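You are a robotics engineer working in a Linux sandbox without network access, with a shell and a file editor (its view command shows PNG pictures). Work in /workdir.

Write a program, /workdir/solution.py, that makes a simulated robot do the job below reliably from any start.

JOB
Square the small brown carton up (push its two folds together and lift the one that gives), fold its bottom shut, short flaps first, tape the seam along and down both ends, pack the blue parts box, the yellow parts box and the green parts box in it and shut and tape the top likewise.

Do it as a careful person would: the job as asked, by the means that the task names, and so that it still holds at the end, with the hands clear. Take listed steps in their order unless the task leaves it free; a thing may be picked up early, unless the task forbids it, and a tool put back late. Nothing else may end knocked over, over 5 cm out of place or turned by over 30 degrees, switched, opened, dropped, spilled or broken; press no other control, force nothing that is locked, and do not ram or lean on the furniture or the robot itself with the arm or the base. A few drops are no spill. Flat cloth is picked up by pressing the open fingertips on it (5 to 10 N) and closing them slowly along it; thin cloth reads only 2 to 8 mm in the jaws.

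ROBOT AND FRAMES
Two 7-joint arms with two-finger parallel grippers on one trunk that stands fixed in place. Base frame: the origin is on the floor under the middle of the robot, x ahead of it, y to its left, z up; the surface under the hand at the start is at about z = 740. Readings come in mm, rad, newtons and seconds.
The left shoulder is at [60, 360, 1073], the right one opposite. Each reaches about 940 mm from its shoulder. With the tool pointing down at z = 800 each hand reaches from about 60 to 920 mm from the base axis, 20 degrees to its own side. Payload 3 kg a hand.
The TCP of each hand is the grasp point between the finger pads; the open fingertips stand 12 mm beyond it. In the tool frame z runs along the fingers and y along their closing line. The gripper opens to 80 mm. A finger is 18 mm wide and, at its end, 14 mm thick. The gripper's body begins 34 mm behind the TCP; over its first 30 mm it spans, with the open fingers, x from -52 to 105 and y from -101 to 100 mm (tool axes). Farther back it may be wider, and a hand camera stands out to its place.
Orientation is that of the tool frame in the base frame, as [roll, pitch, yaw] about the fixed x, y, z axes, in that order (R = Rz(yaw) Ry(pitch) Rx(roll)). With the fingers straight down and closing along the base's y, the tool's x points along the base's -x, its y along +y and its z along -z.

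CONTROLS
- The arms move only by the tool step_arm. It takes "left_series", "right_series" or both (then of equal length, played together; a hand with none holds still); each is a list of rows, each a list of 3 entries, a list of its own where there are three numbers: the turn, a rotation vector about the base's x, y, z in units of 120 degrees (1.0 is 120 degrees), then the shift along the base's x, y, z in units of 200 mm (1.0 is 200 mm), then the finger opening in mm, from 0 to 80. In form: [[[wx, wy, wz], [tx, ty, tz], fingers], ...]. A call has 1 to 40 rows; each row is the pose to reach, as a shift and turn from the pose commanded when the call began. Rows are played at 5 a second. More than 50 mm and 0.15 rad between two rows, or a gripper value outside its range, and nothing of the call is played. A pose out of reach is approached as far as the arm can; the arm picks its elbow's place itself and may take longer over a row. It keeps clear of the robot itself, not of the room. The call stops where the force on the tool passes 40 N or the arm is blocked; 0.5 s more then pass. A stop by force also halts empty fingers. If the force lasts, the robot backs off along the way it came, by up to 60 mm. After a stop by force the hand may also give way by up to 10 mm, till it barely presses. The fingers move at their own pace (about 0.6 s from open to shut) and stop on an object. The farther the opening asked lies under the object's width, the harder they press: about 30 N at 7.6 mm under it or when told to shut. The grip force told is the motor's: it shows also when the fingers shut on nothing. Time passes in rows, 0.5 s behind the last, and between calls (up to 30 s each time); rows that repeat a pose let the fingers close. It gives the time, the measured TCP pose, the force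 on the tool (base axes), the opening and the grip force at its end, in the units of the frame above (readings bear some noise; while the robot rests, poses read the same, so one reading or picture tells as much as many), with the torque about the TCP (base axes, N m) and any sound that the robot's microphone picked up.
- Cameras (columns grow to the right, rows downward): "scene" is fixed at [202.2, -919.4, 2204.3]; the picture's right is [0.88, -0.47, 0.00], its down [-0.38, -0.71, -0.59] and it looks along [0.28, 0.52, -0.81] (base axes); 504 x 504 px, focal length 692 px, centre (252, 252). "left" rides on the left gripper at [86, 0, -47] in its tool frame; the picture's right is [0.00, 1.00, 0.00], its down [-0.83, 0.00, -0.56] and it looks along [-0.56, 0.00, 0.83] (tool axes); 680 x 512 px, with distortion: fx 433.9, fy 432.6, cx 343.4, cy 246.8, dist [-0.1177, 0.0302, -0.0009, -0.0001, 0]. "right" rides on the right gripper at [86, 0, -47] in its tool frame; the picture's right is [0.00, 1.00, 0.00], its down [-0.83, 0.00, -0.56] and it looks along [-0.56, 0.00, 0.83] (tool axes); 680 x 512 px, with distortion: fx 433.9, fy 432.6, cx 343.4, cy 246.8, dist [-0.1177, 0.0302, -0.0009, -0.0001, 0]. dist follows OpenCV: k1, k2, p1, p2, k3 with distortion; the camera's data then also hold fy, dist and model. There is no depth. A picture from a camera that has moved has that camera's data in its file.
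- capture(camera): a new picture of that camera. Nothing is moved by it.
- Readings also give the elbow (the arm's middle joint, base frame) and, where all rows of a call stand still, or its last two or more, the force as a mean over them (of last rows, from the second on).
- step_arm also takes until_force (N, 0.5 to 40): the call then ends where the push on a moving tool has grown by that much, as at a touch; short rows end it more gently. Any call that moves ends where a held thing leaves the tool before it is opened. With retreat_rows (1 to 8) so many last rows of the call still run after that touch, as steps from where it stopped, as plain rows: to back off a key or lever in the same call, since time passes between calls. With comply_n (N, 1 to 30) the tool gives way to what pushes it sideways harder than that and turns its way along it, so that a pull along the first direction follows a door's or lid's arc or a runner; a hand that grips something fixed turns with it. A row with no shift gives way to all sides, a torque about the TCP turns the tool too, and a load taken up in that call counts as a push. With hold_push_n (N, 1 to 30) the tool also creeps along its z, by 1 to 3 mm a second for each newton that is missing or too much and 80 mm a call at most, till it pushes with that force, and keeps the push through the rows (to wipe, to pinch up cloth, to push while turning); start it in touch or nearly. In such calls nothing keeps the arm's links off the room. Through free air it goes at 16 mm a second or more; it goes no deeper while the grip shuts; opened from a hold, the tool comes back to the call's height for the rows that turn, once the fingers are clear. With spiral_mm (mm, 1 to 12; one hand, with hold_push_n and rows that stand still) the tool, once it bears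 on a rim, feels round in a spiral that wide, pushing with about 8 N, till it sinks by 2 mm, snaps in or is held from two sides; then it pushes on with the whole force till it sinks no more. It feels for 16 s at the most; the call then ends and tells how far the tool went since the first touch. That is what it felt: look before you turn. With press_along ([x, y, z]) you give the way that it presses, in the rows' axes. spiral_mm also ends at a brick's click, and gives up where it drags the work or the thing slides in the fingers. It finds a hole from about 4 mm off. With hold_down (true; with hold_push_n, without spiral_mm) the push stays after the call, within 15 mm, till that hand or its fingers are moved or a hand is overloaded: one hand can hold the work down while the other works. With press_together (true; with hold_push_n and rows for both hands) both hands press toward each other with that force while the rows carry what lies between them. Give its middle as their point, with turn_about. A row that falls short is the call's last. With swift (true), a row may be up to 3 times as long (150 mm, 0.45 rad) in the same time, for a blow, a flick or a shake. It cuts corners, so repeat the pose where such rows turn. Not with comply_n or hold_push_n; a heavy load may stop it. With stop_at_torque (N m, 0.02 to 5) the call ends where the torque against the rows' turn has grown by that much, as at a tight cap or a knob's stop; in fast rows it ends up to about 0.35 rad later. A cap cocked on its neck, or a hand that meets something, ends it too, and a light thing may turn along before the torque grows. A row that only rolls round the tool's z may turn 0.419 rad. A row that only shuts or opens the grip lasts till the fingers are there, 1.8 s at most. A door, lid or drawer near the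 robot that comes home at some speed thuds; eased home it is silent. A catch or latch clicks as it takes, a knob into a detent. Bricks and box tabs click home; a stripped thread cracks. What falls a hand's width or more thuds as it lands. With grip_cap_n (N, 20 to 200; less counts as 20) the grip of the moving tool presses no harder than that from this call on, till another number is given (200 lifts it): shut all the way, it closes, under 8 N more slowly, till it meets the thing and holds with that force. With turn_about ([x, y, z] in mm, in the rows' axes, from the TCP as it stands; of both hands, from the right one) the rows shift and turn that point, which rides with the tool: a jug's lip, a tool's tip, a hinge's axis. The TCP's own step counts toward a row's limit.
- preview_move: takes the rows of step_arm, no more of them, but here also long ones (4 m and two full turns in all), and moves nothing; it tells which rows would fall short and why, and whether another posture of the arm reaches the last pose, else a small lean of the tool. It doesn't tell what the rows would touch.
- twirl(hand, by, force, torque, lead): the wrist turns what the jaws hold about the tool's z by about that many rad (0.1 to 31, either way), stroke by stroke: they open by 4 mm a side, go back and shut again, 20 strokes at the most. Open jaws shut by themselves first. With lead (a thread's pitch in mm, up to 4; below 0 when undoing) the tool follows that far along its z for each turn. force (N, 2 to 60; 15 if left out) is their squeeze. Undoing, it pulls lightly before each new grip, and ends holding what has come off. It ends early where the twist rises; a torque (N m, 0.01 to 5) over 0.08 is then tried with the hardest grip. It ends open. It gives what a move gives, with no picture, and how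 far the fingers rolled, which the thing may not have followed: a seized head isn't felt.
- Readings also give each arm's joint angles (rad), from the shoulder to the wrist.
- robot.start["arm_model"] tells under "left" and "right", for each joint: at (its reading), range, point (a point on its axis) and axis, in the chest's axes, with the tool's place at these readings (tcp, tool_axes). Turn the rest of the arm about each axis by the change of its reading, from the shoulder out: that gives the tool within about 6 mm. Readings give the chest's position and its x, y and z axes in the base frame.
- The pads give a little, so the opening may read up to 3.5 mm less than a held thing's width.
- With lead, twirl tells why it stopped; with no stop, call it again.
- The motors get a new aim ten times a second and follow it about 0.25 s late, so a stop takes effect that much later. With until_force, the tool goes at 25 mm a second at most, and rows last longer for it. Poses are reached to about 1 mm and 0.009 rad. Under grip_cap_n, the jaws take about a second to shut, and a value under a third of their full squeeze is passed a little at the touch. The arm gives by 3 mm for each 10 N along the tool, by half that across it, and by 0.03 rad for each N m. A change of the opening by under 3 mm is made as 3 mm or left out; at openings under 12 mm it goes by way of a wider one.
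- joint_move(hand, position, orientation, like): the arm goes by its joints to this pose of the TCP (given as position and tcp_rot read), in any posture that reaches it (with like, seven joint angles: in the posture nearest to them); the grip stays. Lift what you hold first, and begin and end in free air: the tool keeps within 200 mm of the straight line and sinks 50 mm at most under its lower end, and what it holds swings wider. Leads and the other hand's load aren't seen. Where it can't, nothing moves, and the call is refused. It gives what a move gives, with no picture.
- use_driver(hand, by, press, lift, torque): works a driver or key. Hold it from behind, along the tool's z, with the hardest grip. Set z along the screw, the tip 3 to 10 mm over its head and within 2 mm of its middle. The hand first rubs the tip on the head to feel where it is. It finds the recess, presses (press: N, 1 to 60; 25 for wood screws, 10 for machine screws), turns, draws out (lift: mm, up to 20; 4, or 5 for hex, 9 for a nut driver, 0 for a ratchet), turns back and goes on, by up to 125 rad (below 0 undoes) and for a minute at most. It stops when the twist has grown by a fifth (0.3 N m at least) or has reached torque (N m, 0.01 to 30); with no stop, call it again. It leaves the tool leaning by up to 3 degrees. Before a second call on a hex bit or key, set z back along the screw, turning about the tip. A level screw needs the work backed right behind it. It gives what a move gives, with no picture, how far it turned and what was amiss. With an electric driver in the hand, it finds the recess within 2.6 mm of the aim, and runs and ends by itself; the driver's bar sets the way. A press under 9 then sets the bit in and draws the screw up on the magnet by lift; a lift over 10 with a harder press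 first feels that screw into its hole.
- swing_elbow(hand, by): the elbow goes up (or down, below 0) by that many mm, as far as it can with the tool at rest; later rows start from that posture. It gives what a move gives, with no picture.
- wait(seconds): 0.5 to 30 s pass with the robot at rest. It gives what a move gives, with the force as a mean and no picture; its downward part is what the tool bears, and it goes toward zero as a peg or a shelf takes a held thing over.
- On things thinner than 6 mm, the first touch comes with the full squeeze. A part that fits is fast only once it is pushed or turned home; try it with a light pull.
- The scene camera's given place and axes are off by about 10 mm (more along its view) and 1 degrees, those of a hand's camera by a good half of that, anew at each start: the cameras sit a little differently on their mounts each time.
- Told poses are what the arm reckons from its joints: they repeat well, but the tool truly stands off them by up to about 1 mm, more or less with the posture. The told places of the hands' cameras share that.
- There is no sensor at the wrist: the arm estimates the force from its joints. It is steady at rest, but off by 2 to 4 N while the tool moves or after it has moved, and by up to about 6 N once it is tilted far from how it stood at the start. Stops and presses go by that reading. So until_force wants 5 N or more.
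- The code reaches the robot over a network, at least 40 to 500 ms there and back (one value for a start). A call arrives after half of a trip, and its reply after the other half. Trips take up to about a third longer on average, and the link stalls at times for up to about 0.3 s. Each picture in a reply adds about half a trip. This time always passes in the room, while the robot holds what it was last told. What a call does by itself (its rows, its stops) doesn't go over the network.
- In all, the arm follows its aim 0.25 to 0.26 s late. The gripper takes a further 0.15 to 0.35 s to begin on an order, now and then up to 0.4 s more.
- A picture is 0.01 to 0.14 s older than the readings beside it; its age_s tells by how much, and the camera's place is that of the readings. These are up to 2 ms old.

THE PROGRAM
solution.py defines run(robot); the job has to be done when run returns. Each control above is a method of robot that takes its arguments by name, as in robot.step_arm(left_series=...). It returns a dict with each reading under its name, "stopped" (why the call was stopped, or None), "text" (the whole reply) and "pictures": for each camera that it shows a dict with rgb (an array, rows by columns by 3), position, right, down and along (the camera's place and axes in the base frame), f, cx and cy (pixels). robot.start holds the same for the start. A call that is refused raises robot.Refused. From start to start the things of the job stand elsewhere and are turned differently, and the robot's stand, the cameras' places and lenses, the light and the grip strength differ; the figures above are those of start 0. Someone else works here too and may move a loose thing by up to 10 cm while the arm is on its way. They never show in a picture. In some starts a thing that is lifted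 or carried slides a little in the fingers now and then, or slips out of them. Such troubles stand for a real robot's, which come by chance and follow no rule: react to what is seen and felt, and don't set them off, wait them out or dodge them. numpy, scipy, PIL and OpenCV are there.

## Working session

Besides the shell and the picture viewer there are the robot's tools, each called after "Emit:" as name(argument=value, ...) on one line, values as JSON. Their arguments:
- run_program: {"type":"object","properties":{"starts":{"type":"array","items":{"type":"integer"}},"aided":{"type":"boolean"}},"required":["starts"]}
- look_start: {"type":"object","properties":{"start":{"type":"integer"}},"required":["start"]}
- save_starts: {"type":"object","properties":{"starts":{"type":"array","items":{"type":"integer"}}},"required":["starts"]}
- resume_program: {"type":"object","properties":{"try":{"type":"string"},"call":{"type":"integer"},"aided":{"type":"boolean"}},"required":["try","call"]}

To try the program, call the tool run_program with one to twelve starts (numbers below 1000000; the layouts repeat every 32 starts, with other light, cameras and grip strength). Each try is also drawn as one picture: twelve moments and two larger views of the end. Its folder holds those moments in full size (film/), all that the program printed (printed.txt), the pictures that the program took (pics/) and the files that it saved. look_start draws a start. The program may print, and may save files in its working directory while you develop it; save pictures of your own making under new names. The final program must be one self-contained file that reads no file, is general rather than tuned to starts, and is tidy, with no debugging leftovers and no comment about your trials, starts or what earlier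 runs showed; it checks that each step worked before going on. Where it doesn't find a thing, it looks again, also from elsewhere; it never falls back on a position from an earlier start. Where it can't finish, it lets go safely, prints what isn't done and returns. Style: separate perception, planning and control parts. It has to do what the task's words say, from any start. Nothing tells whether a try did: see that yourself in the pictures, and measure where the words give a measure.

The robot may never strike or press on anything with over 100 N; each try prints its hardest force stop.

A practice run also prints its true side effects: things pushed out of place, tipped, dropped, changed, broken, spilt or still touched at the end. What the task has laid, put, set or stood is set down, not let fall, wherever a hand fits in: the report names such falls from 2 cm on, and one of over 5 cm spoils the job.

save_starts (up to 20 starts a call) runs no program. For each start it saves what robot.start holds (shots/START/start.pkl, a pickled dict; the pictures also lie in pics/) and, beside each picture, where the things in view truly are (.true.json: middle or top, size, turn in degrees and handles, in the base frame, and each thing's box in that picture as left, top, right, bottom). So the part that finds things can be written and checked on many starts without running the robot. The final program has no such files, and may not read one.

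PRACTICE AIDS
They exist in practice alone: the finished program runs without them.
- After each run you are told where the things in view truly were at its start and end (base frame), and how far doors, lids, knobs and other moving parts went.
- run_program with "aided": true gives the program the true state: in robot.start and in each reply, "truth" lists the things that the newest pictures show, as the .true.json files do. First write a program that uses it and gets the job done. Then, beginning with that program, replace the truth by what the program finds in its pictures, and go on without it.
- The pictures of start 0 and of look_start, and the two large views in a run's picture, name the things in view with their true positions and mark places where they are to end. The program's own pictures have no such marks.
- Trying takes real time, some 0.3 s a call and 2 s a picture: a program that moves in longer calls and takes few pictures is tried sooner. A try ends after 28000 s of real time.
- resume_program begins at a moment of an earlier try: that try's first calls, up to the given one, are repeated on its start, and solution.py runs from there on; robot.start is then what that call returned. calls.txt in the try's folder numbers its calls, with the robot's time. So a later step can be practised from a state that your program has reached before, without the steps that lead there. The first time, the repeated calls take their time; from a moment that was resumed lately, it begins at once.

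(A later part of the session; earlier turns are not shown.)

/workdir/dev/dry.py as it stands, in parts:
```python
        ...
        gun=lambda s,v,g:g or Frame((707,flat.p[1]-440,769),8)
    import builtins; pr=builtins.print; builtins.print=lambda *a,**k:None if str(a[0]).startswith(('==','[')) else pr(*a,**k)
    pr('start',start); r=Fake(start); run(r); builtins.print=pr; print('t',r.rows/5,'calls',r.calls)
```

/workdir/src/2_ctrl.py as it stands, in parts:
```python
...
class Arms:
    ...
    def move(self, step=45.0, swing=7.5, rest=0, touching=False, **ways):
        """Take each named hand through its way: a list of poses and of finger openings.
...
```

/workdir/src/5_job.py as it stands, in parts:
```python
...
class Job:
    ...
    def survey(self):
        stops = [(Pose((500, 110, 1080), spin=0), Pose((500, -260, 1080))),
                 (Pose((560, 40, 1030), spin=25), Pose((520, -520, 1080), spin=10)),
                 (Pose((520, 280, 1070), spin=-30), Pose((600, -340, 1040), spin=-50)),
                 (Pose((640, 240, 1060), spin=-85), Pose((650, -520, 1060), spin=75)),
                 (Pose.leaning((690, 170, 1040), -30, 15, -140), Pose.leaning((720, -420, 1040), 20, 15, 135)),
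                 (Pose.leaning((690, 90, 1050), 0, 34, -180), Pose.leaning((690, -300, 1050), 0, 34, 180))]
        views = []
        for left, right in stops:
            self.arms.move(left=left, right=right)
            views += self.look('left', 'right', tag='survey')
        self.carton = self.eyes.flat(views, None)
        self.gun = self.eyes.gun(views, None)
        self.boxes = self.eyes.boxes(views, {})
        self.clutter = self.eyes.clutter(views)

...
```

```bash
cd /workdir; cat dev/harness.py dev/truth_eyes.py dev/mk2.sh dev/ALL dev/calib0.py dev/mont.py dev/crop.py; ls runs | tail -15; ls runs/046_start10 runs/049_start10 | head -80; cat shots/0/pics/*scene*.true.json | head -c 3000
```

```text
class Counted:
    def __init__(s, robot, n): s.robot = robot; s.n = n
    def __getattr__(s, k):
        v = getattr(s.robot, k)
        if k in ('start', 'Refused') or not callable(v): return v
        def f(**kw):
            s.n += 1
            return v(**kw)
        return f
def note(job, tag, frame=None):
    a = job.arms; out = []
    for h in HANDS:
        R = np.eye(3) if frame is None else frame.R
        out.append(f"| {h[0]} lag{a.lag(h) @ R} F{a.force(h) @ R} g{a.gap(h):.1f}")
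    if frame is not None: out.append(f"Mx{100 * (np.array(a.reading['right_moment']) @ R)[0]:.0f} j4={a.joints('right')[3]:.2f}")
    print(f'[{a.robot.n}]', tag, *out)
Job.note = note
def enc(v):
    if isinstance(v, Pose): return ('Pose', v.p, v.swing, v.spin)
    if isinstance(v, Box): return ('Box', v.p, v.yaw, v.size)
    if isinstance(v, Frame): return ('Frame', v.p, v.yaw)
    if isinstance(v, dict): return {k: enc(x) for k, x in v.items()}
    return v
def dec(v):
    if isinstance(v, tuple) and v and isinstance(v[0], str) and v[0] in ('Pose', 'Frame', 'Box'): return globals()[v[0]](*v[1:])
    if isinstance(v, dict): return {k: dec(x) for k, x in v.items()}
    return v
def run(robot):
    hist = {}; first = 0; n = 0
    if RESUME:
        import glob
        hist = pickle.load(open(glob.glob(f'/workdir/runs/{RESUME[0]:03d}_*/state.pkl')[0], 'rb')); n = RESUME[1]
        first = max(i for i, v in hist.items() if v['n'] == n); hist = {i: v for i, v in hist.items() if i <= first}
    robot = Counted(robot, n); job = Job(robot)
    if RESUME:
        st = dec(hist[first]); job.arms.aim, job.arms.opening = st['aim'], st['opening']; job.__dict__.update(st['job']); job.eyes.__dict__.update(st['eyes'])
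    for i, name in enumerate(STAGES + ['end']):
        if i < first: continue
        hist[i] = enc(dict(n=robot.n, aim=job.arms.aim, opening=dict(job.arms.opening), job={k: v for k, v in job.__dict__.items() if k not in ('arms', 'eyes')}, eyes={k: v for k, v in job.eyes.__dict__.items() if k != 'robot'}))
        pickle.dump(hist, open('state.pkl', 'wb'))
        print(f"== {name} @{robot.n} t={job.arms.reading['t']:.0f}", *[job.arms.joints(h) for h in HANDS])
        if name == 'end': break
        try: eval('job.' + name + ('' if '(' in name else '()'))
        except Trouble as e:
            print('TROUBLE', e); job.note('at'); print({h: job.arms.measured(h).p for h in HANDS}); job.look('scene', tag='trouble'); break
        if type(robot.robot).__name__ == 'Fake': robot.robot.report(name)

import pickle, os, time
np.set_printoptions(precision=1, suppress=True, linewidth=170)
def things_of(views):
    T = {}
    for v in views:
        for x in (v['truth'] if isinstance(v, dict) else v.truth) or []: T[x['name'].replace('small brown carton', 'C').strip()] = x
    return T
def true_front(T):
    if 'C' in T and T['C']['tilt'] < 20: return Frame((*T['C']['centre'][:2], TABLE), T['C']['yaw'] + 90)
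    if 'C inside' in T:
        yaw = T['C inside']['yaw'] + 90
        return Frame(vec(*T['C inside']['top'][:2], TABLE) + 45 * vec(cos(yaw), sin(yaw), 0), yaw)
def true_standing(T, guess):
    got = []; ax = []
    for n, x in T.items():
        if 'flap' in n and n.startswith('C '):
            long = 'front' in n or 'back' in n
            got.append((long, guess.local(x['pivot'])))
            if long: ax.append(wrap(heading(np.array(x['axis'])) - guess.yaw - 90, 180))
    if not got: return None
    yaw = np.mean(ax) if ax else 0.0
    R = turn(yaw * Z)
    c = [p - R @ (np.sign(p[0]) * HALF_WIDTH * X if long else np.sign(p[1]) * HALF_LENGTH * Y) for long, p in got]
    by = {}
    for (long, p), cc in zip(got, c): by[long, np.sign(p[0 if long else 1])] = R.T @ cc
    both = lambda k: [by[k, s] for s in (1, -1) if (k, s) in by]
    L, S = both(True), both(False)
    m = np.mean(L, 0) if len(L) == 2 else np.mean(S, 0) if len(S) == 2 else vec((L or S)[0][0], (S or L)[0][1], 0)
    return guess.moved(R @ vec(m[0], m[1], 0), yaw)
def true_gun(T):
    if 'red tape gun' in T:
        g = T['red tape gun']; return Frame(g['handles'][0], g['yaw']).moved((57, 0, 0))
def flaps_text(T):
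    ab = lambda n: ''.join(w[0] for w in n.split()[1:])
    return ' '.join(f"{ab(n)}={x['now']:.0f}" for n, x in sorted(T.items()) if 'now' in x and abs(x['now']) > 0.5 and n != 'C back wall')
def fr(f): return 'None' if f is None else f'{f.p} {f.yaw:.1f}'
class Eyes:
    def __init__(s, robot): s.robot = robot
    def picture(s, cam, tag=''):
        r = s.robot.capture(camera=cam); d = dict(pic=r['pictures'][cam], truth=r.get('truth'), cam=cam, tag=tag)
        pickle.dump(d, open(f'v{s.robot.n:03d}_{tag}_{cam[0]}.pkl', 'wb')); cv2.imwrite(f'v{s.robot.n:03d}_{tag}_{cam[0]}.png', d['pic']['rgb'][..., ::-1])
        if tag == 'flip':
            T = things_of([d]); a, b = [np.array(T.get('C ' + k + ' wall', {'centre': [0, 0, 0]})['centre']) for k in ('left', 'right')]; print('   FLIP', (a + b) / 2, np.degrees(np.arctan2((a - b)[2], -(a - b)[0])).round())
        return d
    def out(s, kind, f, guess, T): print(f'   SEE {kind} {fr(f)} {flaps_text(T)}'); return f or guess
    def flat(s, views, guess): T = things_of(views); return s.out('flat', true_front(T), guess, T)
    def lying(s, views, guess): T = things_of(views); return s.out('lying', true_front(T), guess, T)
    def standing(s, views, guess): T = things_of(views); guess.p[2] < 880 and s.boxes(views, {}); return s.out('standing', true_standing(T, guess), guess, T)
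    def gun(s, views, guess): T = things_of(views); return s.out('gun', true_gun(T), guess, {})
    def boxes(s, views, guess):
        T = things_of(views); out = dict(guess)
        for c in COLOURS:
            b = T.get(c + ' parts box')
            if b and (c in guess or not guess): out[c] = Box((*b['centre'][:2], TABLE), b['yaw'], BOX)
        print('   SEE boxes', *[f"{c[0]}{T[c + ' parts box']['centre']} {T[c + ' parts box']['yaw']:.0f} t{T[c + ' parts box'].get('tilt')}" for c in COLOURS if c + ' parts box' in T]); return out
    def clutter(s, views):
        return Room([Frame(x['centre'], x.get('yaw', 0)).points(rectangle(x['size'][0] / 2, x['size'][1] / 2)) for n, x in things_of(views).items()
                     if 'centre' in x and 'size' in x and n[:1] != 'C' and 'parts box' not in n and max(x['size']) < 400]).distance == 0
#!/bin/bash
# usage: mk2.sh "stage stage ..." [run call]
cd /workdir
{ cat src/1_base.py src/2_ctrl.py ${EYES:-dev/truth_eyes.py} src/4_plan.py src/5_job.py $EXTRA; echo "STAGES = '''$1'''.split()"; if [ -n "$2" ]; then echo "RESUME = ($2, $3)"; else echo "RESUME = None"; fi; cat dev/harness.py; } > solution.py
python3 -m py_compile solution.py
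survey clear_table draw_near square prop stand_up fold_short fold_long take_gun tape put_gun turn_over pack('blue',1) pack('yellow',-1) pack('green',0) fold_short fold_long take_gun tape put_gun
import sys; sys.path.insert(0,'/workdir/dev')
from base import *
from scipy.optimize import least_squares
def axes(p): 
    R=np.column_stack([p['right'],p['down'],p['along']]); u,_,v=np.linalg.svd(R); return u@v
def norm_pts(pic,uv):
    K=np.array([[pic['f'],0,pic['cx']],[0,pic.get('fy',pic['f']),pic['cy']],[0,0,1]])
    n=cv2.undistortPointsIter(np.asarray(uv,float)[:,None],K,np.asarray(pic.get('dist',np.zeros(5)),float),None,None,(3,20,1e-9))[:,0]
    return np.c_[n,np.ones(len(n))]
def fixed(pic,x):
    R=axes(pic); q=dict(pic); q['position']=pic['position']+R@x[3:6]; R2=R@Rot.from_rotvec(x[:3]).as_matrix()
    q['right'],q['down'],q['along']=R2.T; return q
def calibrate(pics,verbose=True):
    sift=cv2.SIFT_create(1500,contrastThreshold=0.02); F=[]
    for p in pics:
        g=cv2.cvtColor(p['rgb'],cv2.COLOR_RGB2GRAY); m=np.full(g.shape,255,np.uint8); m[370:,:215]=0; m[370:,505:]=0
        k,d=sift.detectAndCompute(g,m); F.append((norm_pts(p,[x.pt for x in k])if k else None,d))
    bf=cv2.BFMatcher(); I=[];J=[];a=[];c=[]
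    for i in range(len(pics)):
        for j in range(i):
            if np.linalg.norm(pics[i]['position']-pics[j]['position'])<30: continue
            for m,n in bf.knnMatch(F[i][1],F[j][1],k=2):
                if m.distance<.7*n.distance: I.append(i);J.append(j);a.append(F[i][0][m.queryIdx]);c.append(F[j][0][m.trainIdx])
    I,J,a,c=map(np.array,(I,J,a,c)); Rs=np.array([axes(p) for p in pics]); Ps=np.array([p['position'] for p in pics])
    def res(x):
        dR=Rot.from_rotvec(x[:3]).as_matrix(); R=Rs@dR; P=Ps+Rs@x[3:6]
        u=np.einsum('nij,nj->ni',R[I],a); v=np.einsum('nij,nj->ni',R[J],c); t=P[J]-P[I]
        u/=np.linalg.norm(u,axis=1)[:,None]; v/=np.linalg.norm(v,axis=1)[:,None]
        n1=np.cross(t,u); n2=np.cross(t,v)
        return 434*np.sum(n1*v,1)/np.sqrt(np.sum(n1**2,1)+np.sum(n2**2,1))
    x=np.zeros(6); keep=np.abs(res(x))<15
    for sc in (3,1,.4):
        s=least_squares(lambda x:np.r_[res(x)[keep],x[:3]/.01*.3,x[3:]/5*.3],x,loss='cauchy',f_scale=sc,x_scale=[.01]*3+[5]*3); x=s.x
    r=res(x)
    if verbose:
        print('n',len(r),'inl',(abs(r)<1).sum(),'med before',np.median(abs(res(np.zeros(6)))).round(2),'after',np.median(abs(r)).round(2),'rot deg',np.round(np.degrees(x[:3]),2).tolist(),'t',x[3:].round(2).tolist())
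    return x
def tri(obs):
    Am=np.zeros((3,3));b=np.zeros(3)
    for pic,uv in obs:
        d=unit(ray(pic,uv)[0]); Pm=np.eye(3)-np.outer(d,d); Am+=Pm;b+=Pm@pic['position']
    x=np.linalg.solve(Am,b); return x,[float(np.linalg.norm(proj(p,x)-uv).round(1)) for p,uv in obs]
def load(run,n): return pickle.load(open(f'/workdir/runs/{run}/{n}.pkl','rb'))['pic']
if __name__=='__main__':
    print(cv2.__version__)
    names='g_top g_top3 g_front g_left g_left2 g_top4 g_right board'.split()
    pics=[load('004_start0',n) for n in names]
    t=time.time(); x=calibrate(pics); print(time.time()-t)
    calibrate(pics[:4]); calibrate(pics[4:]); calibrate(pics[::2])
    t,f,l,l2,r=[fixed(load('004_start0',n),x) for n in('g_top','g_front','g_left','g_left2','g_right')]
    print('hub',tri([(t,(264,302)),(f,(272,248)),(l,(454,218)),(l2,(433,198)),(r,(548,362))]))
    print('roller',tri([(t,(211,431)),(f,(246,290)),(l,(541,255)),(l2,(580,228))]))
    print('plate',tri([(t,(284,193)),(f,(275,162)),(l,(366,154)),(l2,(320,145)),(r,(421,412))]))
    print('carton corners',onz(t,[(432,37),(423,374)],753.5))
import sys
from PIL import Image, ImageDraw
# usage: mont.py out cols scale files...
out,cols,sc=sys.argv[1],int(sys.argv[2]),float(sys.argv[3])
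fs=sys.argv[4:]
ims=[Image.open(f).convert('RGB') for f in fs]
w=int(max(m.width for m in ims)*sc);h=int(max(m.height for m in ims)*sc)
W=Image.new('RGB',(w*cols,h*((len(ims)+cols-1)//cols)))
for i,(m,f) in enumerate(zip(ims,fs)):
    m=m.resize((int(m.width*sc),int(m.height*sc)),Image.LANCZOS)
    d=ImageDraw.Draw(m); t=f.split('/')[-1][:-4]; d.rectangle((0,0,6*len(t)+4,12),fill='black'); d.text((2,0),t,fill='yellow')
    W.paste(m,((i%cols)*w,(i//cols)*h))
W.save(out)
import cv2,numpy as np,sys
x0,y0,x1,y1=map(int,sys.argv[1].split(',')); fs=sys.argv[2:]; k=min(3,1500/len(fs)/(x1-x0))
cv2.imwrite('/tmp/m.png',np.hstack([cv2.resize(cv2.imread(n)[y0:y1,x0:x1],None,fx=k,fy=k,interpolation=cv2.INTER_CUBIC) for n in fs]))
042_start10
043_start10
044_start10
045_start10
046_start10
047_start10
048_start10
049_start10
050_start10
051_start10
052_start10
053_start10
054_start10
055_start10
056_start10
runs/046_start10:
calls.txt
film
film.png
pics
printed.txt
solution.py
state.pkl
v002_survey_l.pkl
v002_survey_l.png
v003_survey_r.pkl
v003_survey_r.png
v005_survey_l.pkl
v005_survey_l.png
v006_survey_r.pkl
v006_survey_r.png
v008_survey_l.pkl
v008_survey_l.png
v009_survey_r.pkl
v009_survey_r.png
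v011_survey_l.pkl
v011_survey_l.png
v012_survey_r.pkl
v012_survey_r.png
v014_survey_l.pkl
v014_survey_l.png
v015_survey_r.pkl
v015_survey_r.png
v017_survey_l.pkl
v017_survey_l.png
v018_survey_r.pkl
v018_survey_r.png
v021_boxes_l.pkl
v021_boxes_l.png
v023_boxes_l.pkl
v023_boxes_l.png
v027_held_l.pkl
v027_held_l.png
v031_boxes_l.pkl
v031_boxes_l.png
v033_boxes_l.pkl
v033_boxes_l.png
v035_boxes_l.pkl
v035_boxes_l.png
v039_boxes_l.pkl
v039_boxes_l.png
v041_boxes_l.pkl
v041_boxes_l.png
v043_boxes_l.pkl
v043_boxes_l.png
v047_boxes_l.pkl
v047_boxes_l.png
v050_flat_r.pkl
v050_flat_r.png
v055_flat_r.pkl
v055_flat_r.png
v057_flat_l.pkl
v057_flat_l.png
v058_flat_r.pkl
v058_flat_r.png
v069_lying_l.pkl
v069_lying_l.png
v070_lying_r.pkl
v070_lying_r.png
v072_lying_l.pkl
v072_lying_l.png
v076_trouble_s.pkl
v076_trouble_s.png

runs/049_start10:
calls.txt
film
film.png
pics
printed.txt
solution.py
state.pkl
v051_flat_r.pkl
v051_flat_r.png
v056_flat_r.pkl
{"time_s": 0.0, "things": [{"name": "small brown carton", "centre": [730.0, -100.0, 742.0], "size": [240.0, 101.0, 4.0], "yaw": -90.0, "tilt": 0, "foot_top_z": [740.0, 743.0]}, {"name": "blue parts box", "centre": [637.0, 227.0, 760.0], "size": [110.0, 52.0, 40.0], "yaw": 119.0, "tilt": 0, "foot_top_z": [740.0, 780.0], "box": [190, 180, 206, 190]}, {"name": "small brown carton inside", "top": [685.0, -100.0, 828.0], "size": [228.0, 158.0], "yaw": -90.0}, {"name": "yellow parts box", "centre": [662.0, 92.0, 760.0], "size": [110.0, 52.0, 40.0], "yaw": 39.0, "tilt": 0, "foot_top_z": [740.0, 780.0]}, {"name": "green parts box", "centre": [856.0, 103.0, 760.0], "size": [110.0, 52.0, 40.0], "yaw": -52.0, "tilt": 0, "foot_top_z": [740.0, 780.0], "box": [270, 182, 315, 216]}, {"name": "small brown carton back bottom flap", "centre": [636.0, -270.0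, 752.0], "handles": [[602.0, -309.0, 752.0]], "moves": "turns", "axis": [0.0, -1.0, 0.0], "pivot": [679.0, -270.0, 752.0], "now": 0.0, "shut_open": [90.0, 0.0], "box": [251, 298, 332, 391]}, {"name": "red button", "centre": [640.0, 380.0, 746.0], "size": [18.0, 18.0, 12.0], "yaw": -90.0, "tilt": 0, "foot_top_z": [740.0, 752.0], "box": [174, 162, 181, 168]}, {"name": "small brown carton front bottom flap", "centre": [636.0, -100.0, 742.0], "handles": [[601.0, -61.0, 742.0]], "moves": "turns", "axis": [0.0, 1.0, 0.0], "pivot": [679.0, -100.0, 742.0], "now": 0.0, "shut_open": [90.0, 0.0], "box": [220, 263, 280, 335]}, {"name": "small brown carton left bottom flap", "centre": [640.0, -65.0, 749.0], "handles": [[605.0, -92.0, 750.0]], "moves": "turns", "axis": [0.0, -1.0, 0.03], "pivot": [683.0, -65.0, 749.0], "now": 0.0, "shut_open": [90.0, 0.0], "box": [221, 257, 282, 310]}, {"name": "small brown carton back wall", "centre": [730.0, -270.0, 752.0], "moves": "turns", "axis": [-1.0, 0.0, 0.0], "pivot": [730.0, -390.0, 750.0], "now": 178.0, "shut_open": [90.0, 0.0], "box": [281, 280, 371, 376]}, {"name": "cream shaft socket", "centre": [633.0, 459.0, 750.0], "size": [34.0, 20.0, 20.0], "yaw": -80.0, "tilt": 0, "foot_top_z": [740.0, 760.0], "box": [160, 140, 169, 153]}, {"name": "small brown carton left wall", "centre": [730.0, -65.0, 749.0], "moves": "turns", "axis": [-1.0, 0.0, 0.0], "pivot": [730.0, -150.0, 750.0], "now": 2.0, "shut_open": [90.0, 0.0], "box": [269, 235, 315, 296]}, {"name": "blue upper shell", "centre": [760.0, 360.0, 750.0], "size": [92.0, 38.0, 20.0], "yaw": 5.0, "tilt": 0, "foot_top_z": [740.0, 760.0], "box": [202, 143, 235, 166]}, {"name": "white catch", "centre": [699.0, 465.0, 745.0], "size": [26.0, 14.0, 10.0], "yaw": -105.0, "tilt": 0, "foot_top_z":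 [740.0, 750.0], "box": [181, 135, 187, 143]}, {"name": "small brown carton back top flap", "centre": [824.0, -270.0, 752.0], "handles": [[859.0, -270.0, 752.0]], "moves": "turns", "axis": [0.0, 1.0, 0.0], "pivot": [781.0, -270.0, 752.0], "now": 0.0, "shut_open": [90.0, 0.0], "box": [318, 268, 400, 355]}, {"name": "small brown carton front top fl
```

```bash
cd /workdir; python3 dev/mont.py /tmp/m.png 4 0.6 runs/046_start10/v0{02,05,08,11,14,17}_survey_l.png runs/046_start10/v0{03,06,09,12,15,18}_survey_r.png; ls runs/049_start10/*.png runs/054_start10/*.png runs/055_start10/*.png | xargs -n1 basename | tr '\n' ' '
```

```text
film.png v051_flat_r.png v056_flat_r.png v058_flat_l.png v059_flat_r.png v066_held_l.png v072_lying_l.png v073_lying_r.png v075_lying_l.png v078_pinched_l.png v080_aloft_l.png v087_open_r.png v093_open_r.png v099_shorts_r.png v109_long1_r.png v114_long2_l.png v115_long2_r.png v118_shut_r.png v120_gun_r.png v123_gripped_r.png v126_tape_l.png v127_tape_r.png v132_tape_l.png v135_tape_l.png v147_gun_r.png v149_taped_l.png v150_taped_r.png v155_flip_s.png v157_flip_s.png v159_flip_s.png v163_upright_l.png v164_upright_r.png v169_boxes_l.png v171_boxes_l.png v175_held_l.png v179_boxes_l.png v183_boxes_r.png v185_boxes_r.png v190_trouble_s.png film.png v149_taped_l.png v150_taped_r.png v155_flip_s.png v157_flip_s.png v159_flip_s.png v163_upright_l.png v164_upright_r.png v169_boxes_l.png v171_boxes_l.png v175_held_l.png v179_boxes_l.png v183_boxes_r.png v185_boxes_r.png v190_pack_l.png v191_pack_r.png v196_inside_l.png v197_inside_r.png v198_inside_s.png v203_inside_r.png v205_packed_l.png v206_packed_r.png v210_boxes_l.png v212_boxes_l.png v216_held_l.png v220_boxes_l.png v223_boxes_r.png v225_boxes_r.png v230_pack_l.png v231_pack_r.png v235_trouble_s.png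 film.png v169_boxes_l.png v171_boxes_l.png v175_held_l.png v179_boxes_l.png v183_boxes_r.png v185_boxes_r.png v190_pack_l.png v191_pack_r.png v197_inside_r.png v202_inside_r.png v204_packed_l.png v205_packed_r.png v209_boxes_l.png v211_boxes_l.png v215_held_l.png v219_boxes_l.png v223_boxes_r.png v225_boxes_r.png v230_pack_l.png v231_pack_r.png v236_inside_r.png v241_inside_r.png v243_packed_l.png v244_packed_r.png v247_boxes_r.png v249_boxes_r.png v254_pack_l.png v255_pack_r.png v261_inside_r.png v264_packed_l.png v265_packed_r.png v269_open_r.png v275_open_r.png v281_shorts_r.png v291_long1_r.png v296_long2_l.png v297_long2_r.png v300_shut_r.png v302_gun_r.png v305_gripped_r.png v308_tape_l.png v309_tape_r.png v314_tape_l.png v317_tape_l.png v329_gun_r.png 
```

View /tmp/m.png

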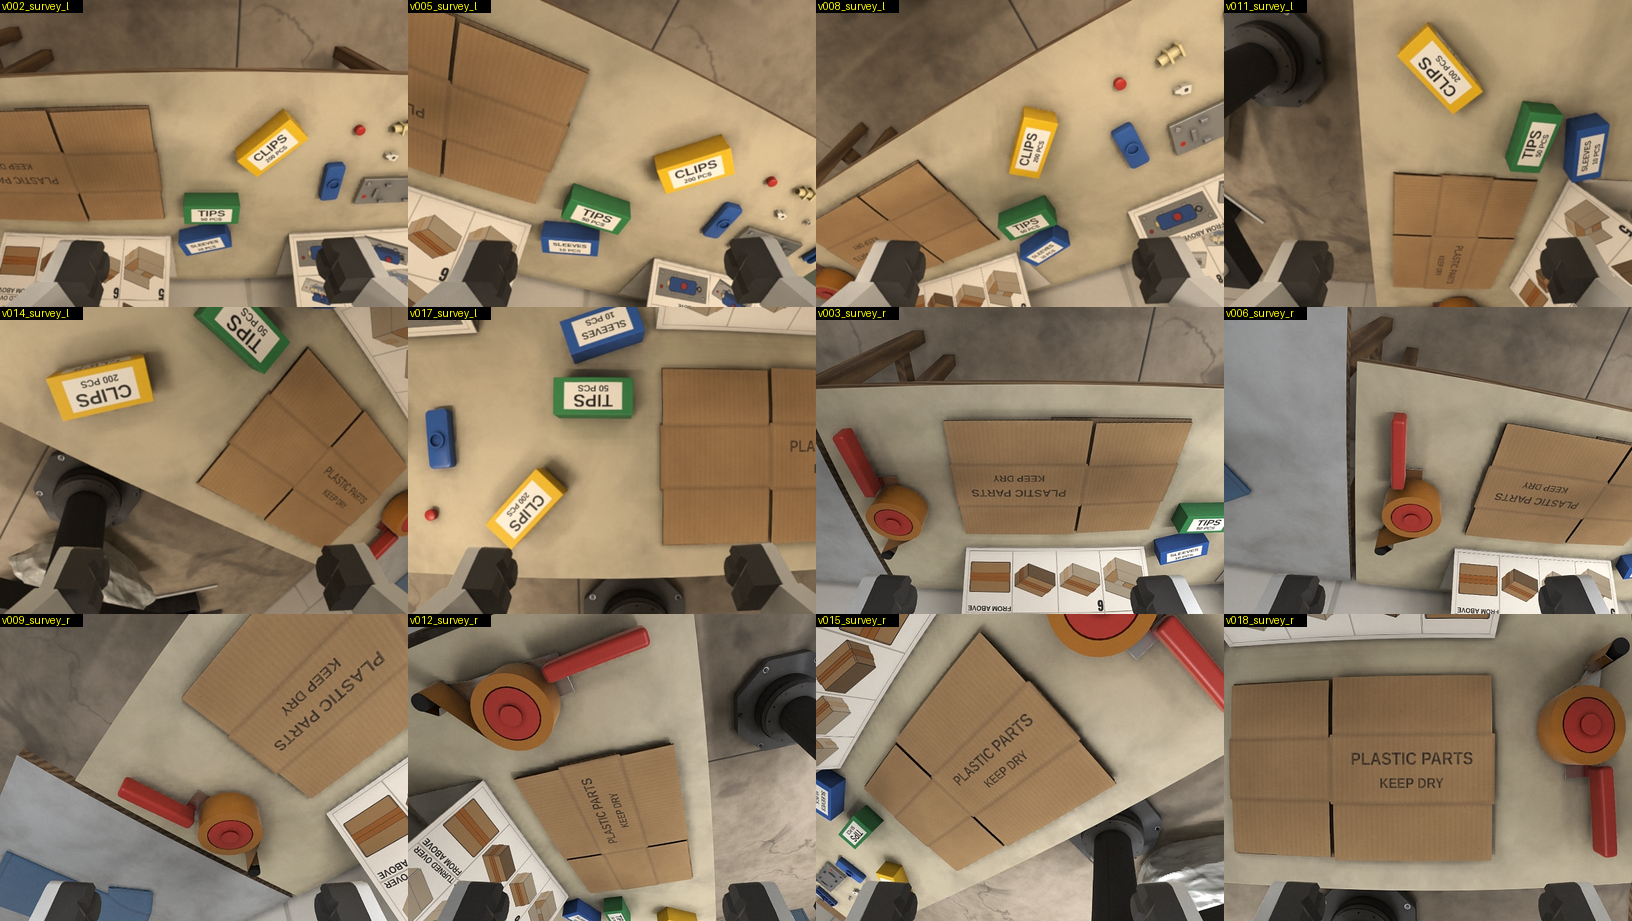

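```bash
cd /workdir; ls shots/0/pics; for i in $(seq 0 31); do cp shots/$i/pics/*right.png /tmp/r$(printf %02d $i).png; done; python3 dev/mont.py /tmp/m.png 8 0.33 /tmp/r??.png
```

```text
000_left.json
000_left.png
000_left.true.json
000_right.json
000_right.png
000_right.true.json
000_scene.json
000_scene.png
000_scene.true.json
```

View /tmp/m.png

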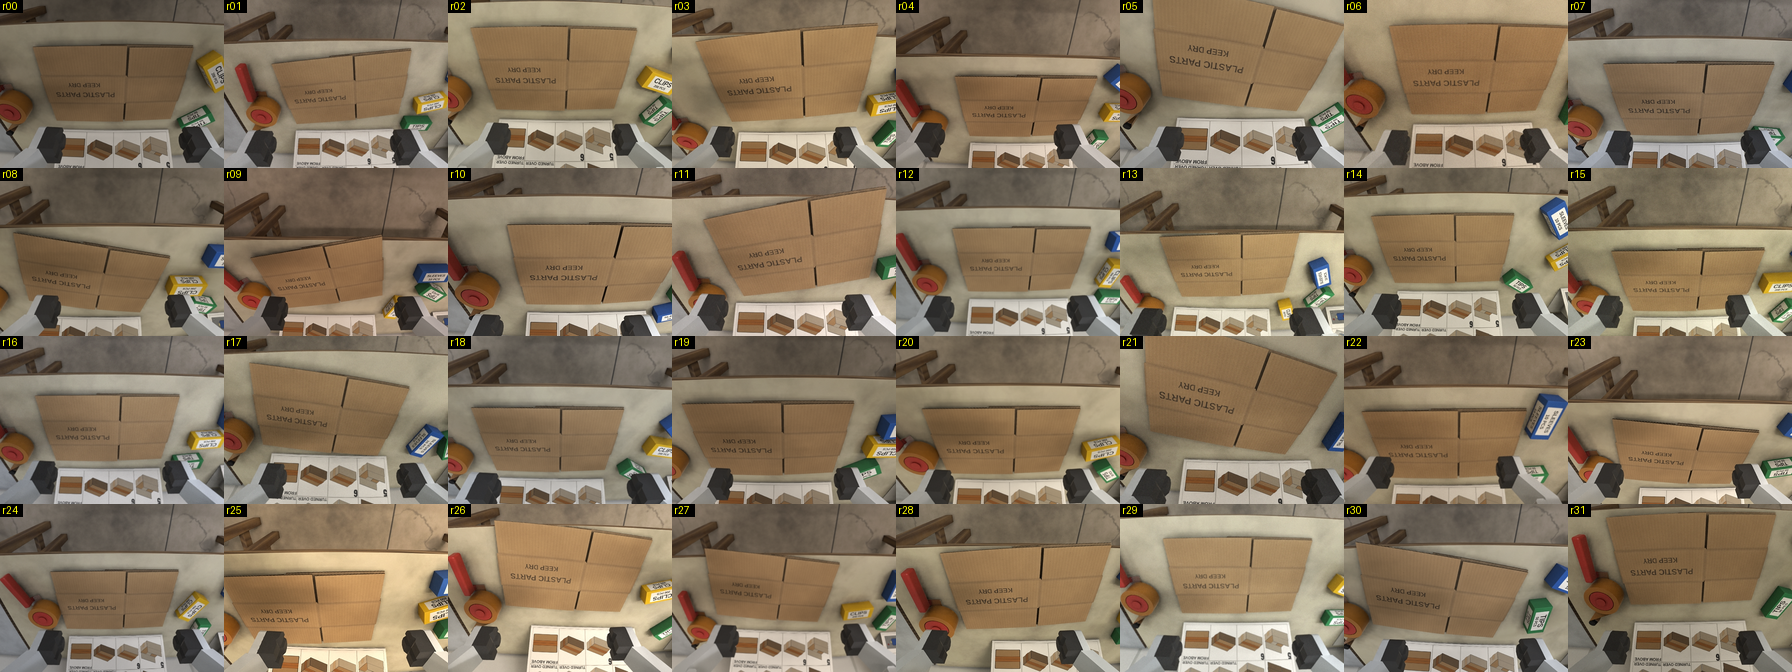

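```bash
cd /workdir/runs/049_start10; python3 ../../dev/mont.py /tmp/m.png 5 0.53 v051*.png v056*.png v058*.png v059*.png v066*.png v072*.png v073*.png v075*.png v078*.png v080*.png v087*.png v093*.png v099*.png v109*.png v114*.png v115*.png v118*.png v120*.png v123*.png v126*.png v127*.png v132*.png v135*.png v149*.png v150*.png
```

```text
(no output)
```

View /tmp/m.png

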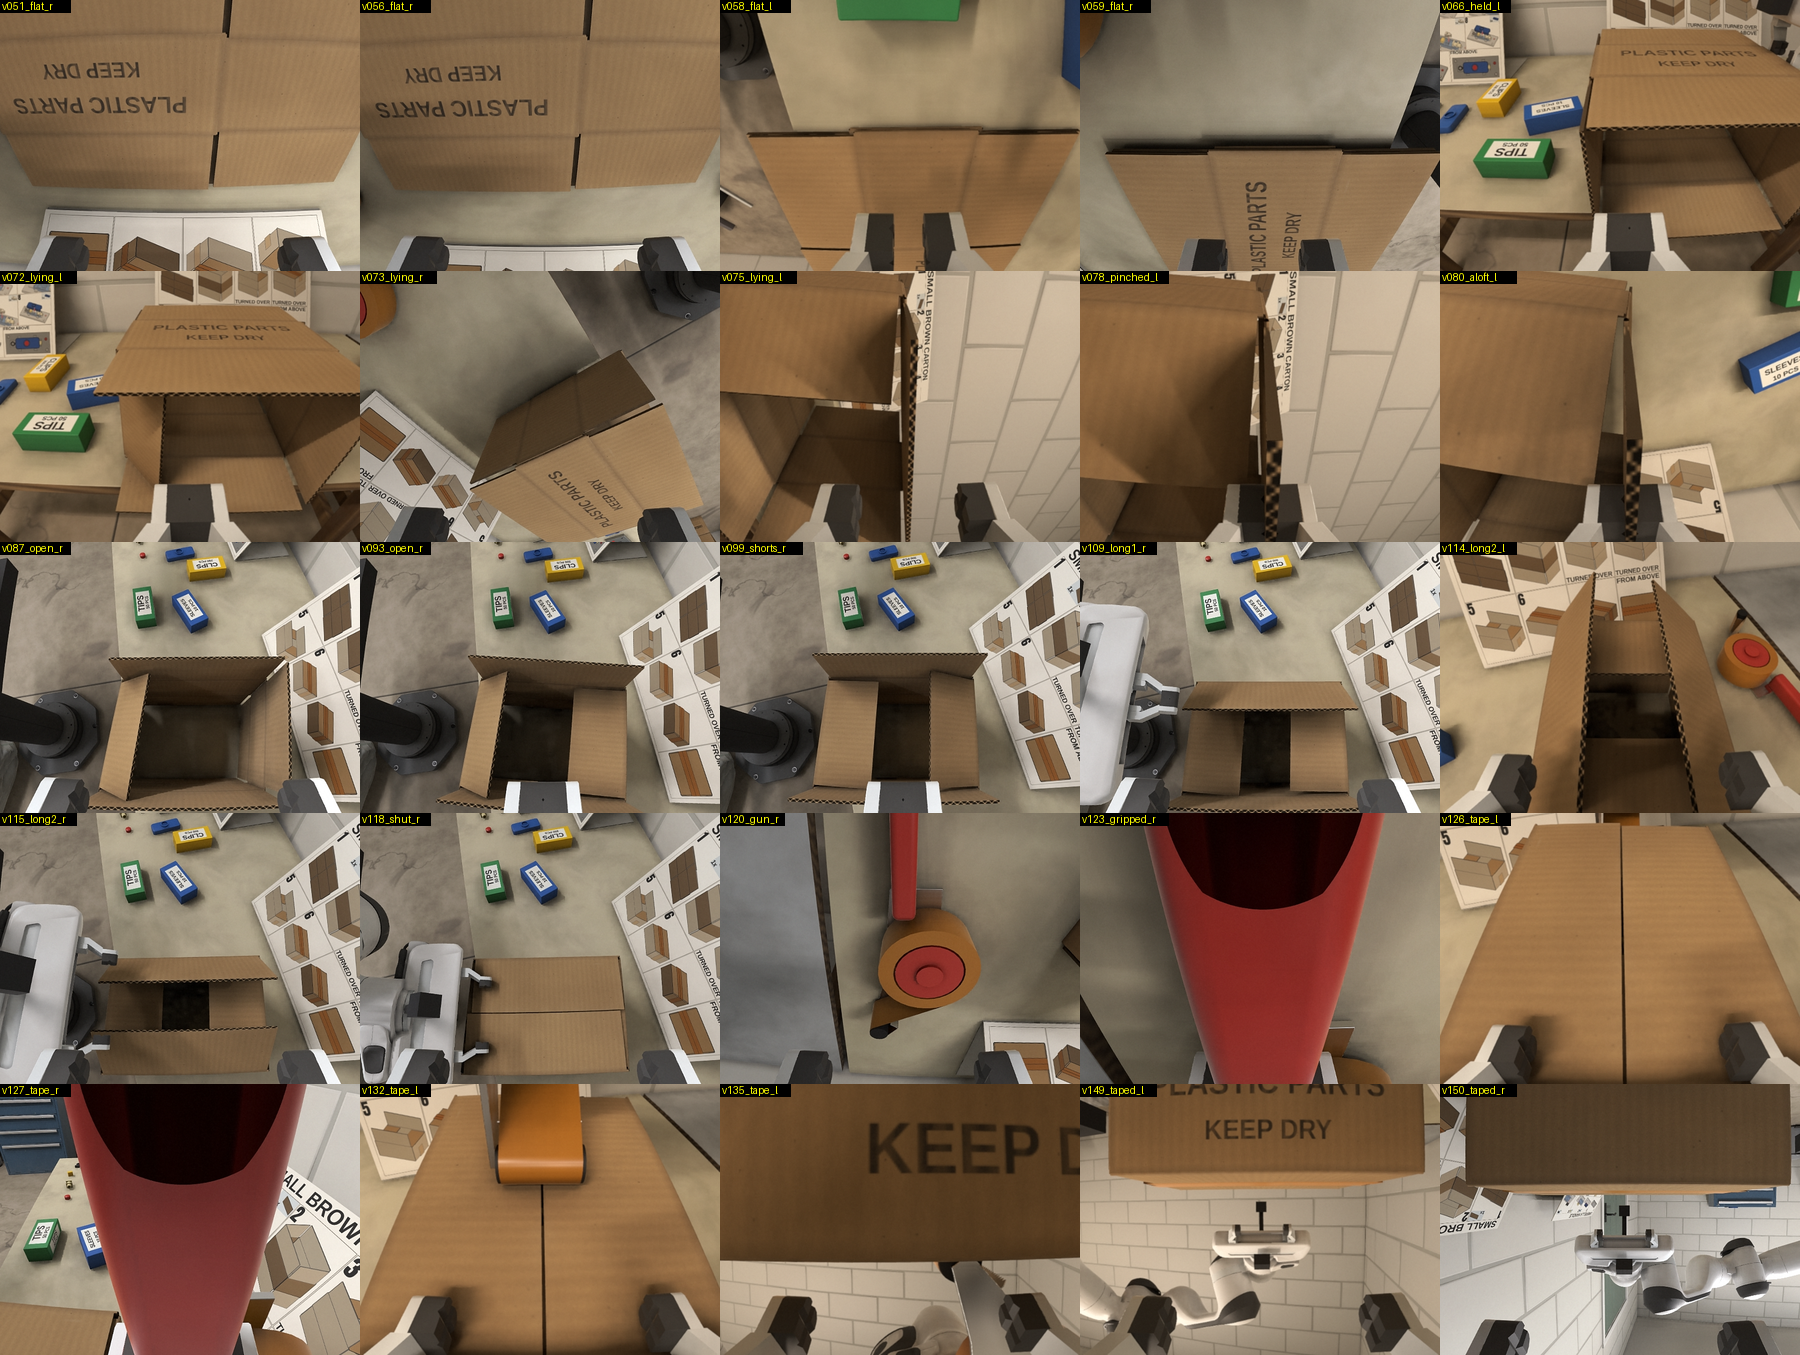

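```bash
cd /workdir; python3 - <<'E'
s=open('dev/harness.py').read()
if 'def print' not in s:
    s='''import builtins
_log = None
def print(*a, **k):
    global _log
    if _log is None: _log = open('log.txt', 'w')
    builtins.print(*a, file=_log, flush=True)
    if a and str(a[0]).startswith(('TROUBLE', '== end', 'Not done', 'Done', '!')): builtins.print(*a)
'''+s
open('dev/harness.py','w').write(s)
s=open('src/5_job.py').read()
s=s.replace("self.arms.move(left=left, right=right)\n            views","self.arms.move(left=left, right=right, rest=1)\n            views")
open('src/5_job.py','w').write(s)
E
grep -n "yellow\| y\[" runs/045_start10/printed.txt | head -8; dev/mk2.sh "$(cat dev/ALL)"
```

```text
4:   SEE boxes b[915.0, 106.0, 760.0] 109 t0 y[658.0, 217.0, 760.0] 137 t0 g[815.0, 119.0, 760.0] 89 t0
6:[18] [(np.str_('yellow'), 'lift', 'left', [824.0, 270.0]), (np.str_('green'), 'drag', 'left', [620.0, 162.0]), (np.str_('blue'), 'drag', 'left', [740.0, 126.0])] | l lag[0. 0. 0.] F[ 1.9  2.2 -1.9] g80.0 | r lag[0. 0. 0.] F[ 0.6  1.4 -0.6] g80.0
7:   SEE boxes b[915.0, 106.0, 760.0] 109 t0 y[658.0, 217.0, 760.0] 137 t0 g[815.0, 119.0, 760.0] 89 t0
10:   SEE boxes b[915.0, 106.0, 760.0] 109 t0 y[649.0, 313.0, 760.0] 139 t0 g[815.0, 119.0, 760.0] 89 t0
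11:   SEE boxes b[915.0, 106.0, 760.0] 109 t0 y[649.0, 313.0, 760.0] 139 t0 g[815.0, 119.0, 760.0] 89 t0
14:   SEE boxes b[915.0, 106.0, 760.0] 109 t0 y[649.0, 313.0, 760.0] 139 t0 g[624.0, 160.0, 760.0] 89 t0
16:   SEE boxes b[915.0, 106.0, 760.0] 109 t0 y[649.0, 313.0, 760.0] 139 t0 g[624.0, 160.0, 760.0] 89 t0
```

Emit:
run_program(starts=[33,38,45], aided=true)

```text
start 33: the program ran to its end; ended at 698 s after 317 calls; force stops 0; side effects: none; picture: runs/057_start33/film.png
truly, at the start (base frame, mm): small brown carton middle [708.0, -159.0, 742.0], turned -84.0 degrees; blue parts box middle [613.0, 119.0, 760.0], turned 8.0 degrees; small brown carton inside top [663.0, -164.0, 828.0], turned -84.0 degrees; yellow parts box middle [759.0, 68.0, 760.0], turned -75.0 degrees; green parts box middle [875.0, 53.0, 760.0], turned 87.0 degrees; small brown carton front bottom flap middle [614.0, -169.0, 742.0], turned to 0.0 degrees (shut 90.0, open 0.0); red button middle [640.0, 330.0, 746.0], turned -90.0 degrees; small brown carton left bottom flap middle [615.0, -134.0, 749.0], turned to 0.0 degrees (shut 90.0, open 0.0); small brown carton back bottom flap middle [632.0, -338.0, 752.0], turned to 0.0 degrees (shut 90.0, open 0.0); blue upper shell middle [760.0, 310.0, 750.0], turned 5.0 degrees; cream shaft socket middle [633.0, 409.0, 750.0], turned -80.0 degrees; small brown carton right bottom flap middle [640.0, -373.0, 745.0], turned to -0.0 degrees (shut 90.0, open 0.0); white catch middle [699.0, 415.0, 745.0], turned -105.0 degrees; small brown carton left wall middle [704.0, -124.0, 749.0], turned to 2.0 degrees (shut 90.0, open 0.0); small brown carton back wall middle [725.0, -328.0, 752.0], turned to 178.0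 degrees (shut 90.0, open 0.0); small brown carton right wall middle [729.0, -363.0, 745.0], turned to 2.0 degrees (shut 90.0, open 0.0)
truly, at the end (base frame, mm): small brown carton middle [659.0, -299.0, 792.0], turned 170.0 degrees; small brown carton back top flap middle [680.0, -170.0, 843.0], turned to 90.3 degrees (shut 90.0, open 0.0); red tape gun middle [757.0, -539.0, 769.0], turned -4.0 degrees; small brown carton back wall middle [688.0, -127.0, 792.0], turned to 90.7 degrees (shut 90.0, open 0.0); small brown carton right top flap middle [596.0, -199.0, 839.0], turned to 90.0 degrees (shut 90.0, open 0.0); small brown carton front top flap middle [666.0, -256.0, 843.0], turned to 90.2 degrees (shut 90.0, open 0.0); small brown carton right wall middle [553.0, -191.0, 792.0], turned to 89.3 degrees (shut 90.0, open 0.0); small brown carton left wall middle [793.0, -235.0, 792.0], turned to 89.3 degrees (shut 90.0, open 0.0); leaflet middle [1024.0, -235.0, 873.0], turned -90.0 degrees
truly, parts that move: small brown carton front bottom flap turns from 90 (shut) to 0 (open) degrees: 0 at the start, -3.9 to 90.3 on the way, 90 at the end; small brown carton left bottom flap turns from 90 (shut) to 0 (open) degrees: 0 at the start, 0 to 116.7 on the way, 89.7 at the end; small brown carton back bottom flap turns from 90 (shut) to 0 (open) degrees: 0 at the start, -3 to 90.3 on the way, 90 at the end; small brown carton right bottom flap turns from 90 (shut) to 0 (open) degrees: -0 at the start, -0 to 118.3 on the way, 89.7 at the end; small brown carton left wall turns from 90 (shut) to 0 (open) degrees: 2 at the start, 2 to 89.7 on the way, 89.3 at the end; small brown carton back wall turns from 90 (shut) to 0 (open) degrees: 178 at the start, 90.3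 to 178 on the way, 90.7 at the end; small brown carton right wall turns from 90 (shut) to 0 (open) degrees: 2 at the start, 2 to 89.7 on the way, 89.3 at the end; small brown carton left top flap turns from 90 (shut) to 0 (open) degrees: 0 at the start, -0.6 to 116.2 on the way, 90 at the end
== end @317 t=698 [-0.4  1.2  1.2  1.6 -0.2  0.7 -1.3] [-0.7  0.6  0.5  1.6 -0.4  1.  -0. ]

start 38: the program ran to its end; ended at 761 s after 323 calls; force stops 0; side effects: none; picture: runs/057_start38/film.png
truly, at the start (base frame, mm): small brown carton middle [730.0, -100.0, 742.0], turned -90.0 degrees; blue parts box middle [602.0, 223.0, 760.0], turned 135.0 degrees; small brown carton inside top [685.0, -100.0, 828.0], turned -90.0 degrees; yellow parts box middle [730.0, 140.0, 760.0], turned -93.0 degrees; green parts box middle [850.0, 142.0, 760.0], turned -174.0 degrees; small brown carton back bottom flap middle [636.0, -270.0, 752.0], turned to 0.0 degrees (shut 90.0, open 0.0); small brown carton right bottom flap middle [640.0, -305.0, 745.0], turned to -0.0 degrees (shut 90.0, open 0.0); small brown carton back wall middle [730.0, -270.0, 752.0], turned to 178.0 degrees (shut 90.0, open 0.0); small brown carton front bottom flap middle [636.0, -100.0, 742.0], turned to 0.0 degrees (shut 90.0, open 0.0); small brown carton left bottom flap middle [640.0, -65.0, 749.0], turned to 0.0 degrees (shut 90.0, open 0.0); small brown carton right wall middle [730.0, -305.0, 745.0], turned to 2.0 degrees (shut 90.0, open 0.0); red button middle [640.0, 380.0, 746.0], turned -90.0 degrees; small brown carton left wall middle [730.0, -65.0, 749.0], turned to 2.0 degrees (shut 90.0, open 0.0); small brown carton back top flap middle [824.0, -270.0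, 752.0], turned to 0.0 degrees (shut 90.0, open 0.0); blue upper shell middle [760.0, 360.0, 750.0], turned 5.0 degrees; cream shaft socket middle [633.0, 458.0, 750.0], turned -80.0 degrees
truly, at the end (base frame, mm): small brown carton middle [657.0, -309.0, 792.0], turned 174.0 degrees; small brown carton back top flap middle [668.0, -179.0, 843.0], turned to 90.3 degrees (shut 90.0, open 0.0); red tape gun middle [758.0, -522.0, 769.0], turned 5.0 degrees; small brown carton back wall middle [672.0, -136.0, 792.0], turned to 90.8 degrees (shut 90.0, open 0.0); small brown carton right top flap middle [586.0, -214.0, 839.0], turned to 90.0 degrees (shut 90.0, open 0.0); small brown carton front top flap middle [661.0, -266.0, 843.0], turned to 90.2 degrees (shut 90.0, open 0.0); small brown carton right wall middle [543.0, -210.0, 792.0], turned to 89.2 degrees (shut 90.0, open 0.0); small brown carton left wall middle [786.0, -234.0, 792.0], turned to 89.2 degrees (shut 90.0, open 0.0); small brown carton front bottom flap middle [661.0, -266.0, 742.0], turned to 90.0 degrees (shut 90.0, open 0.0); leaflet middle [1024.0, -185.0, 873.0], turned -90.0 degrees
truly, parts that move: small brown carton back bottom flap turns from 90 (shut) to 0 (open) degrees: 0 at the start, -3 to 90.3 on the way, 90 at the end; small brown carton right bottom flap turns from 90 (shut) to 0 (open) degrees: -0 at the start, -0.4 to 117.9 on the way, 89.7 at the end; small brown carton back wall turns from 90 (shut) to 0 (open) degrees: 178 at the start, 90.4 to 178 on the way, 90.8 at the end; small brown carton front bottom flap turns from 90 (shut) to 0 (open) degrees: 0 at the start, -3.9 to 90.3 on the way, 90 at the end; small brown carton left bottom flap turns from 90 (shut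) to 0 (open) degrees: 0 at the start, 0 to 116.2 on the way, 89.7 at the end; small brown carton right wall turns from 90 (shut) to 0 (open) degrees: 2 at the start, 2 to 89.6 on the way, 89.2 at the end; small brown carton left wall turns from 90 (shut) to 0 (open) degrees: 2 at the start, 2 to 89.6 on the way, 89.2 at the end; small brown carton back top flap turns from 90 (shut) to 0 (open) degrees: 0 at the start, -0.4 to 90.3 on the way, 90.3 at the end
== end @323 t=761 [-0.4  1.2  1.3  1.7 -0.4  0.5 -1.1] [-0.7  0.6  0.5  1.6 -0.3  1.  -0.2]

start 45: the program ran to its end; ended at 118 s after 64 calls; force stops 1, the hardest at 40 N; side effects: none; picture: runs/057_start45/film.png
truly, at the start (base frame, mm): small brown carton middle [672.0, -248.0, 742.0], turned -88.0 degrees; blue parts box middle [689.0, -22.0, 760.0], turned -152.0 degrees; small brown carton inside top [628.0, -250.0, 828.0], turned -88.0 degrees; yellow parts box middle [906.0, -98.0, 760.0], turned 19.0 degrees; green parts box middle [826.0, 21.0, 760.0], turned -26.0 degrees; red button middle [640.0, 180.0, 746.0], turned -90.0 degrees; cream shaft socket middle [633.0, 259.0, 750.0], turned -80.0 degrees; small brown carton back bottom flap middle [584.0, -421.0, 752.0], turned to 0.0 degrees (shut 90.0, open 0.0); white catch middle [699.0, 265.0, 745.0], turned -105.0 degrees; blue upper shell middle [760.0, 160.0, 750.0], turned 5.0 degrees; small brown carton front bottom flap middle [579.0, -251.0, 742.0], turned to 0.0 degrees (shut 90.0, open 0.0); small brown carton right bottom flap middle [589.0, -456.0, 745.0], turned to -0.0 degrees (shut 90.0, open 0.0); small brown carton left bottom flap middle [581.0, -216.0, 749.0], turned to 0.0 degrees (shut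 90.0, open 0.0); yellow lock block middle [620.0, 355.0, 748.0], turned -70.0 degrees; steel spring middle [695.0, 345.0, 744.0], turned -90.0 degrees; small brown carton back wall middle [677.0, -418.0, 752.0], turned to 178.0 degrees (shut 90.0, open 0.0)
truly, at the end (base frame, mm): small brown carton middle [640.0, -249.0, 742.0], turned -88.0 degrees; blue parts box middle [801.0, 329.0, 778.0], turned 29.0 degrees; small brown carton left wall middle [639.0, -214.0, 749.0], turned to 2.0 degrees (shut 90.0, open 0.0); small brown carton right wall middle [645.0, -454.0, 745.0], turned to 2.0 degrees (shut 90.0, open 0.0); small brown carton left bottom flap middle [549.0, -216.0, 749.0], turned to 0.0 degrees (shut 90.0, open 0.0); small brown carton right top flap middle [735.0, -452.0, 745.0], turned to -0.0 degrees (shut 90.0, open 0.0); small brown carton left top flap middle [729.0, -212.0, 749.0], turned to 0.0 degrees (shut 90.0, open 0.0); small brown carton back wall middle [644.0, -419.0, 752.0], turned to 178.0 degrees (shut 90.0, open 0.0); small brown carton right bottom flap middle [555.0, -456.0, 745.0], turned to -0.0 degrees (shut 90.0, open 0.0); small brown carton front bottom flap middle [546.0, -252.0, 742.0], turned to 0.1 degrees (shut 90.0, open 0.0); small brown carton back top flap middle [738.0, -416.0, 752.0], turned to 0.0 degrees (shut 90.0, open 0.0); small brown carton front top flap middle [734.0, -247.0, 742.0], turned to 0.1 degrees (shut 90.0, open 0.0); small brown carton back bottom flap middle [551.0, -421.0, 752.0], turned to 0.0 degrees (shut 90.0, open 0.0); red tape gun middle [852.0, -693.0, 769.0], turned 1.0 degrees; leaflet middle [1007.0, -380.0, 873.0], turned -92.0 degrees
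truly, parts that move: small brown carton back bottom flap turns from 90 (shut) to 0 (open) degrees: 0 at the start, 0 to 0 on the way, 0 at the end; small brown carton front bottom flap turns from 90 (shut) to 0 (open) degrees: 0 at the start, 0 to 0.1 on the way, 0.1 at the end; small brown carton right bottom flap turns from 90 (shut) to 0 (open) degrees: -0 at the start, -0 to -0 on the way, -0 at the end; small brown carton left bottom flap turns from 90 (shut) to 0 (open) degrees: 0 at the start, 0 to 0 on the way, 0 at the end; small brown carton back wall turns from 90 (shut) to 0 (open) degrees: 178 at the start, 178 to 178 on the way, 178 at the end; small brown carton left wall turns from 90 (shut) to 0 (open) degrees: 2 at the start, 2 to 2 on the way, 2 at the end; small brown carton left top flap turns from 90 (shut) to 0 (open) degrees: 0 at the start, 0 to 0 on the way, 0 at the end; small brown carton right wall turns from 90 (shut) to 0 (open) degrees: 2 at the start, 2 to 2 on the way, 2 at the end
TROUBLE a move was halted (stopped in row 6 (left hand): the force on the tool passed its limit at 40 N (the readings are from after the stop); the commanded pose is now the measured one)
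```

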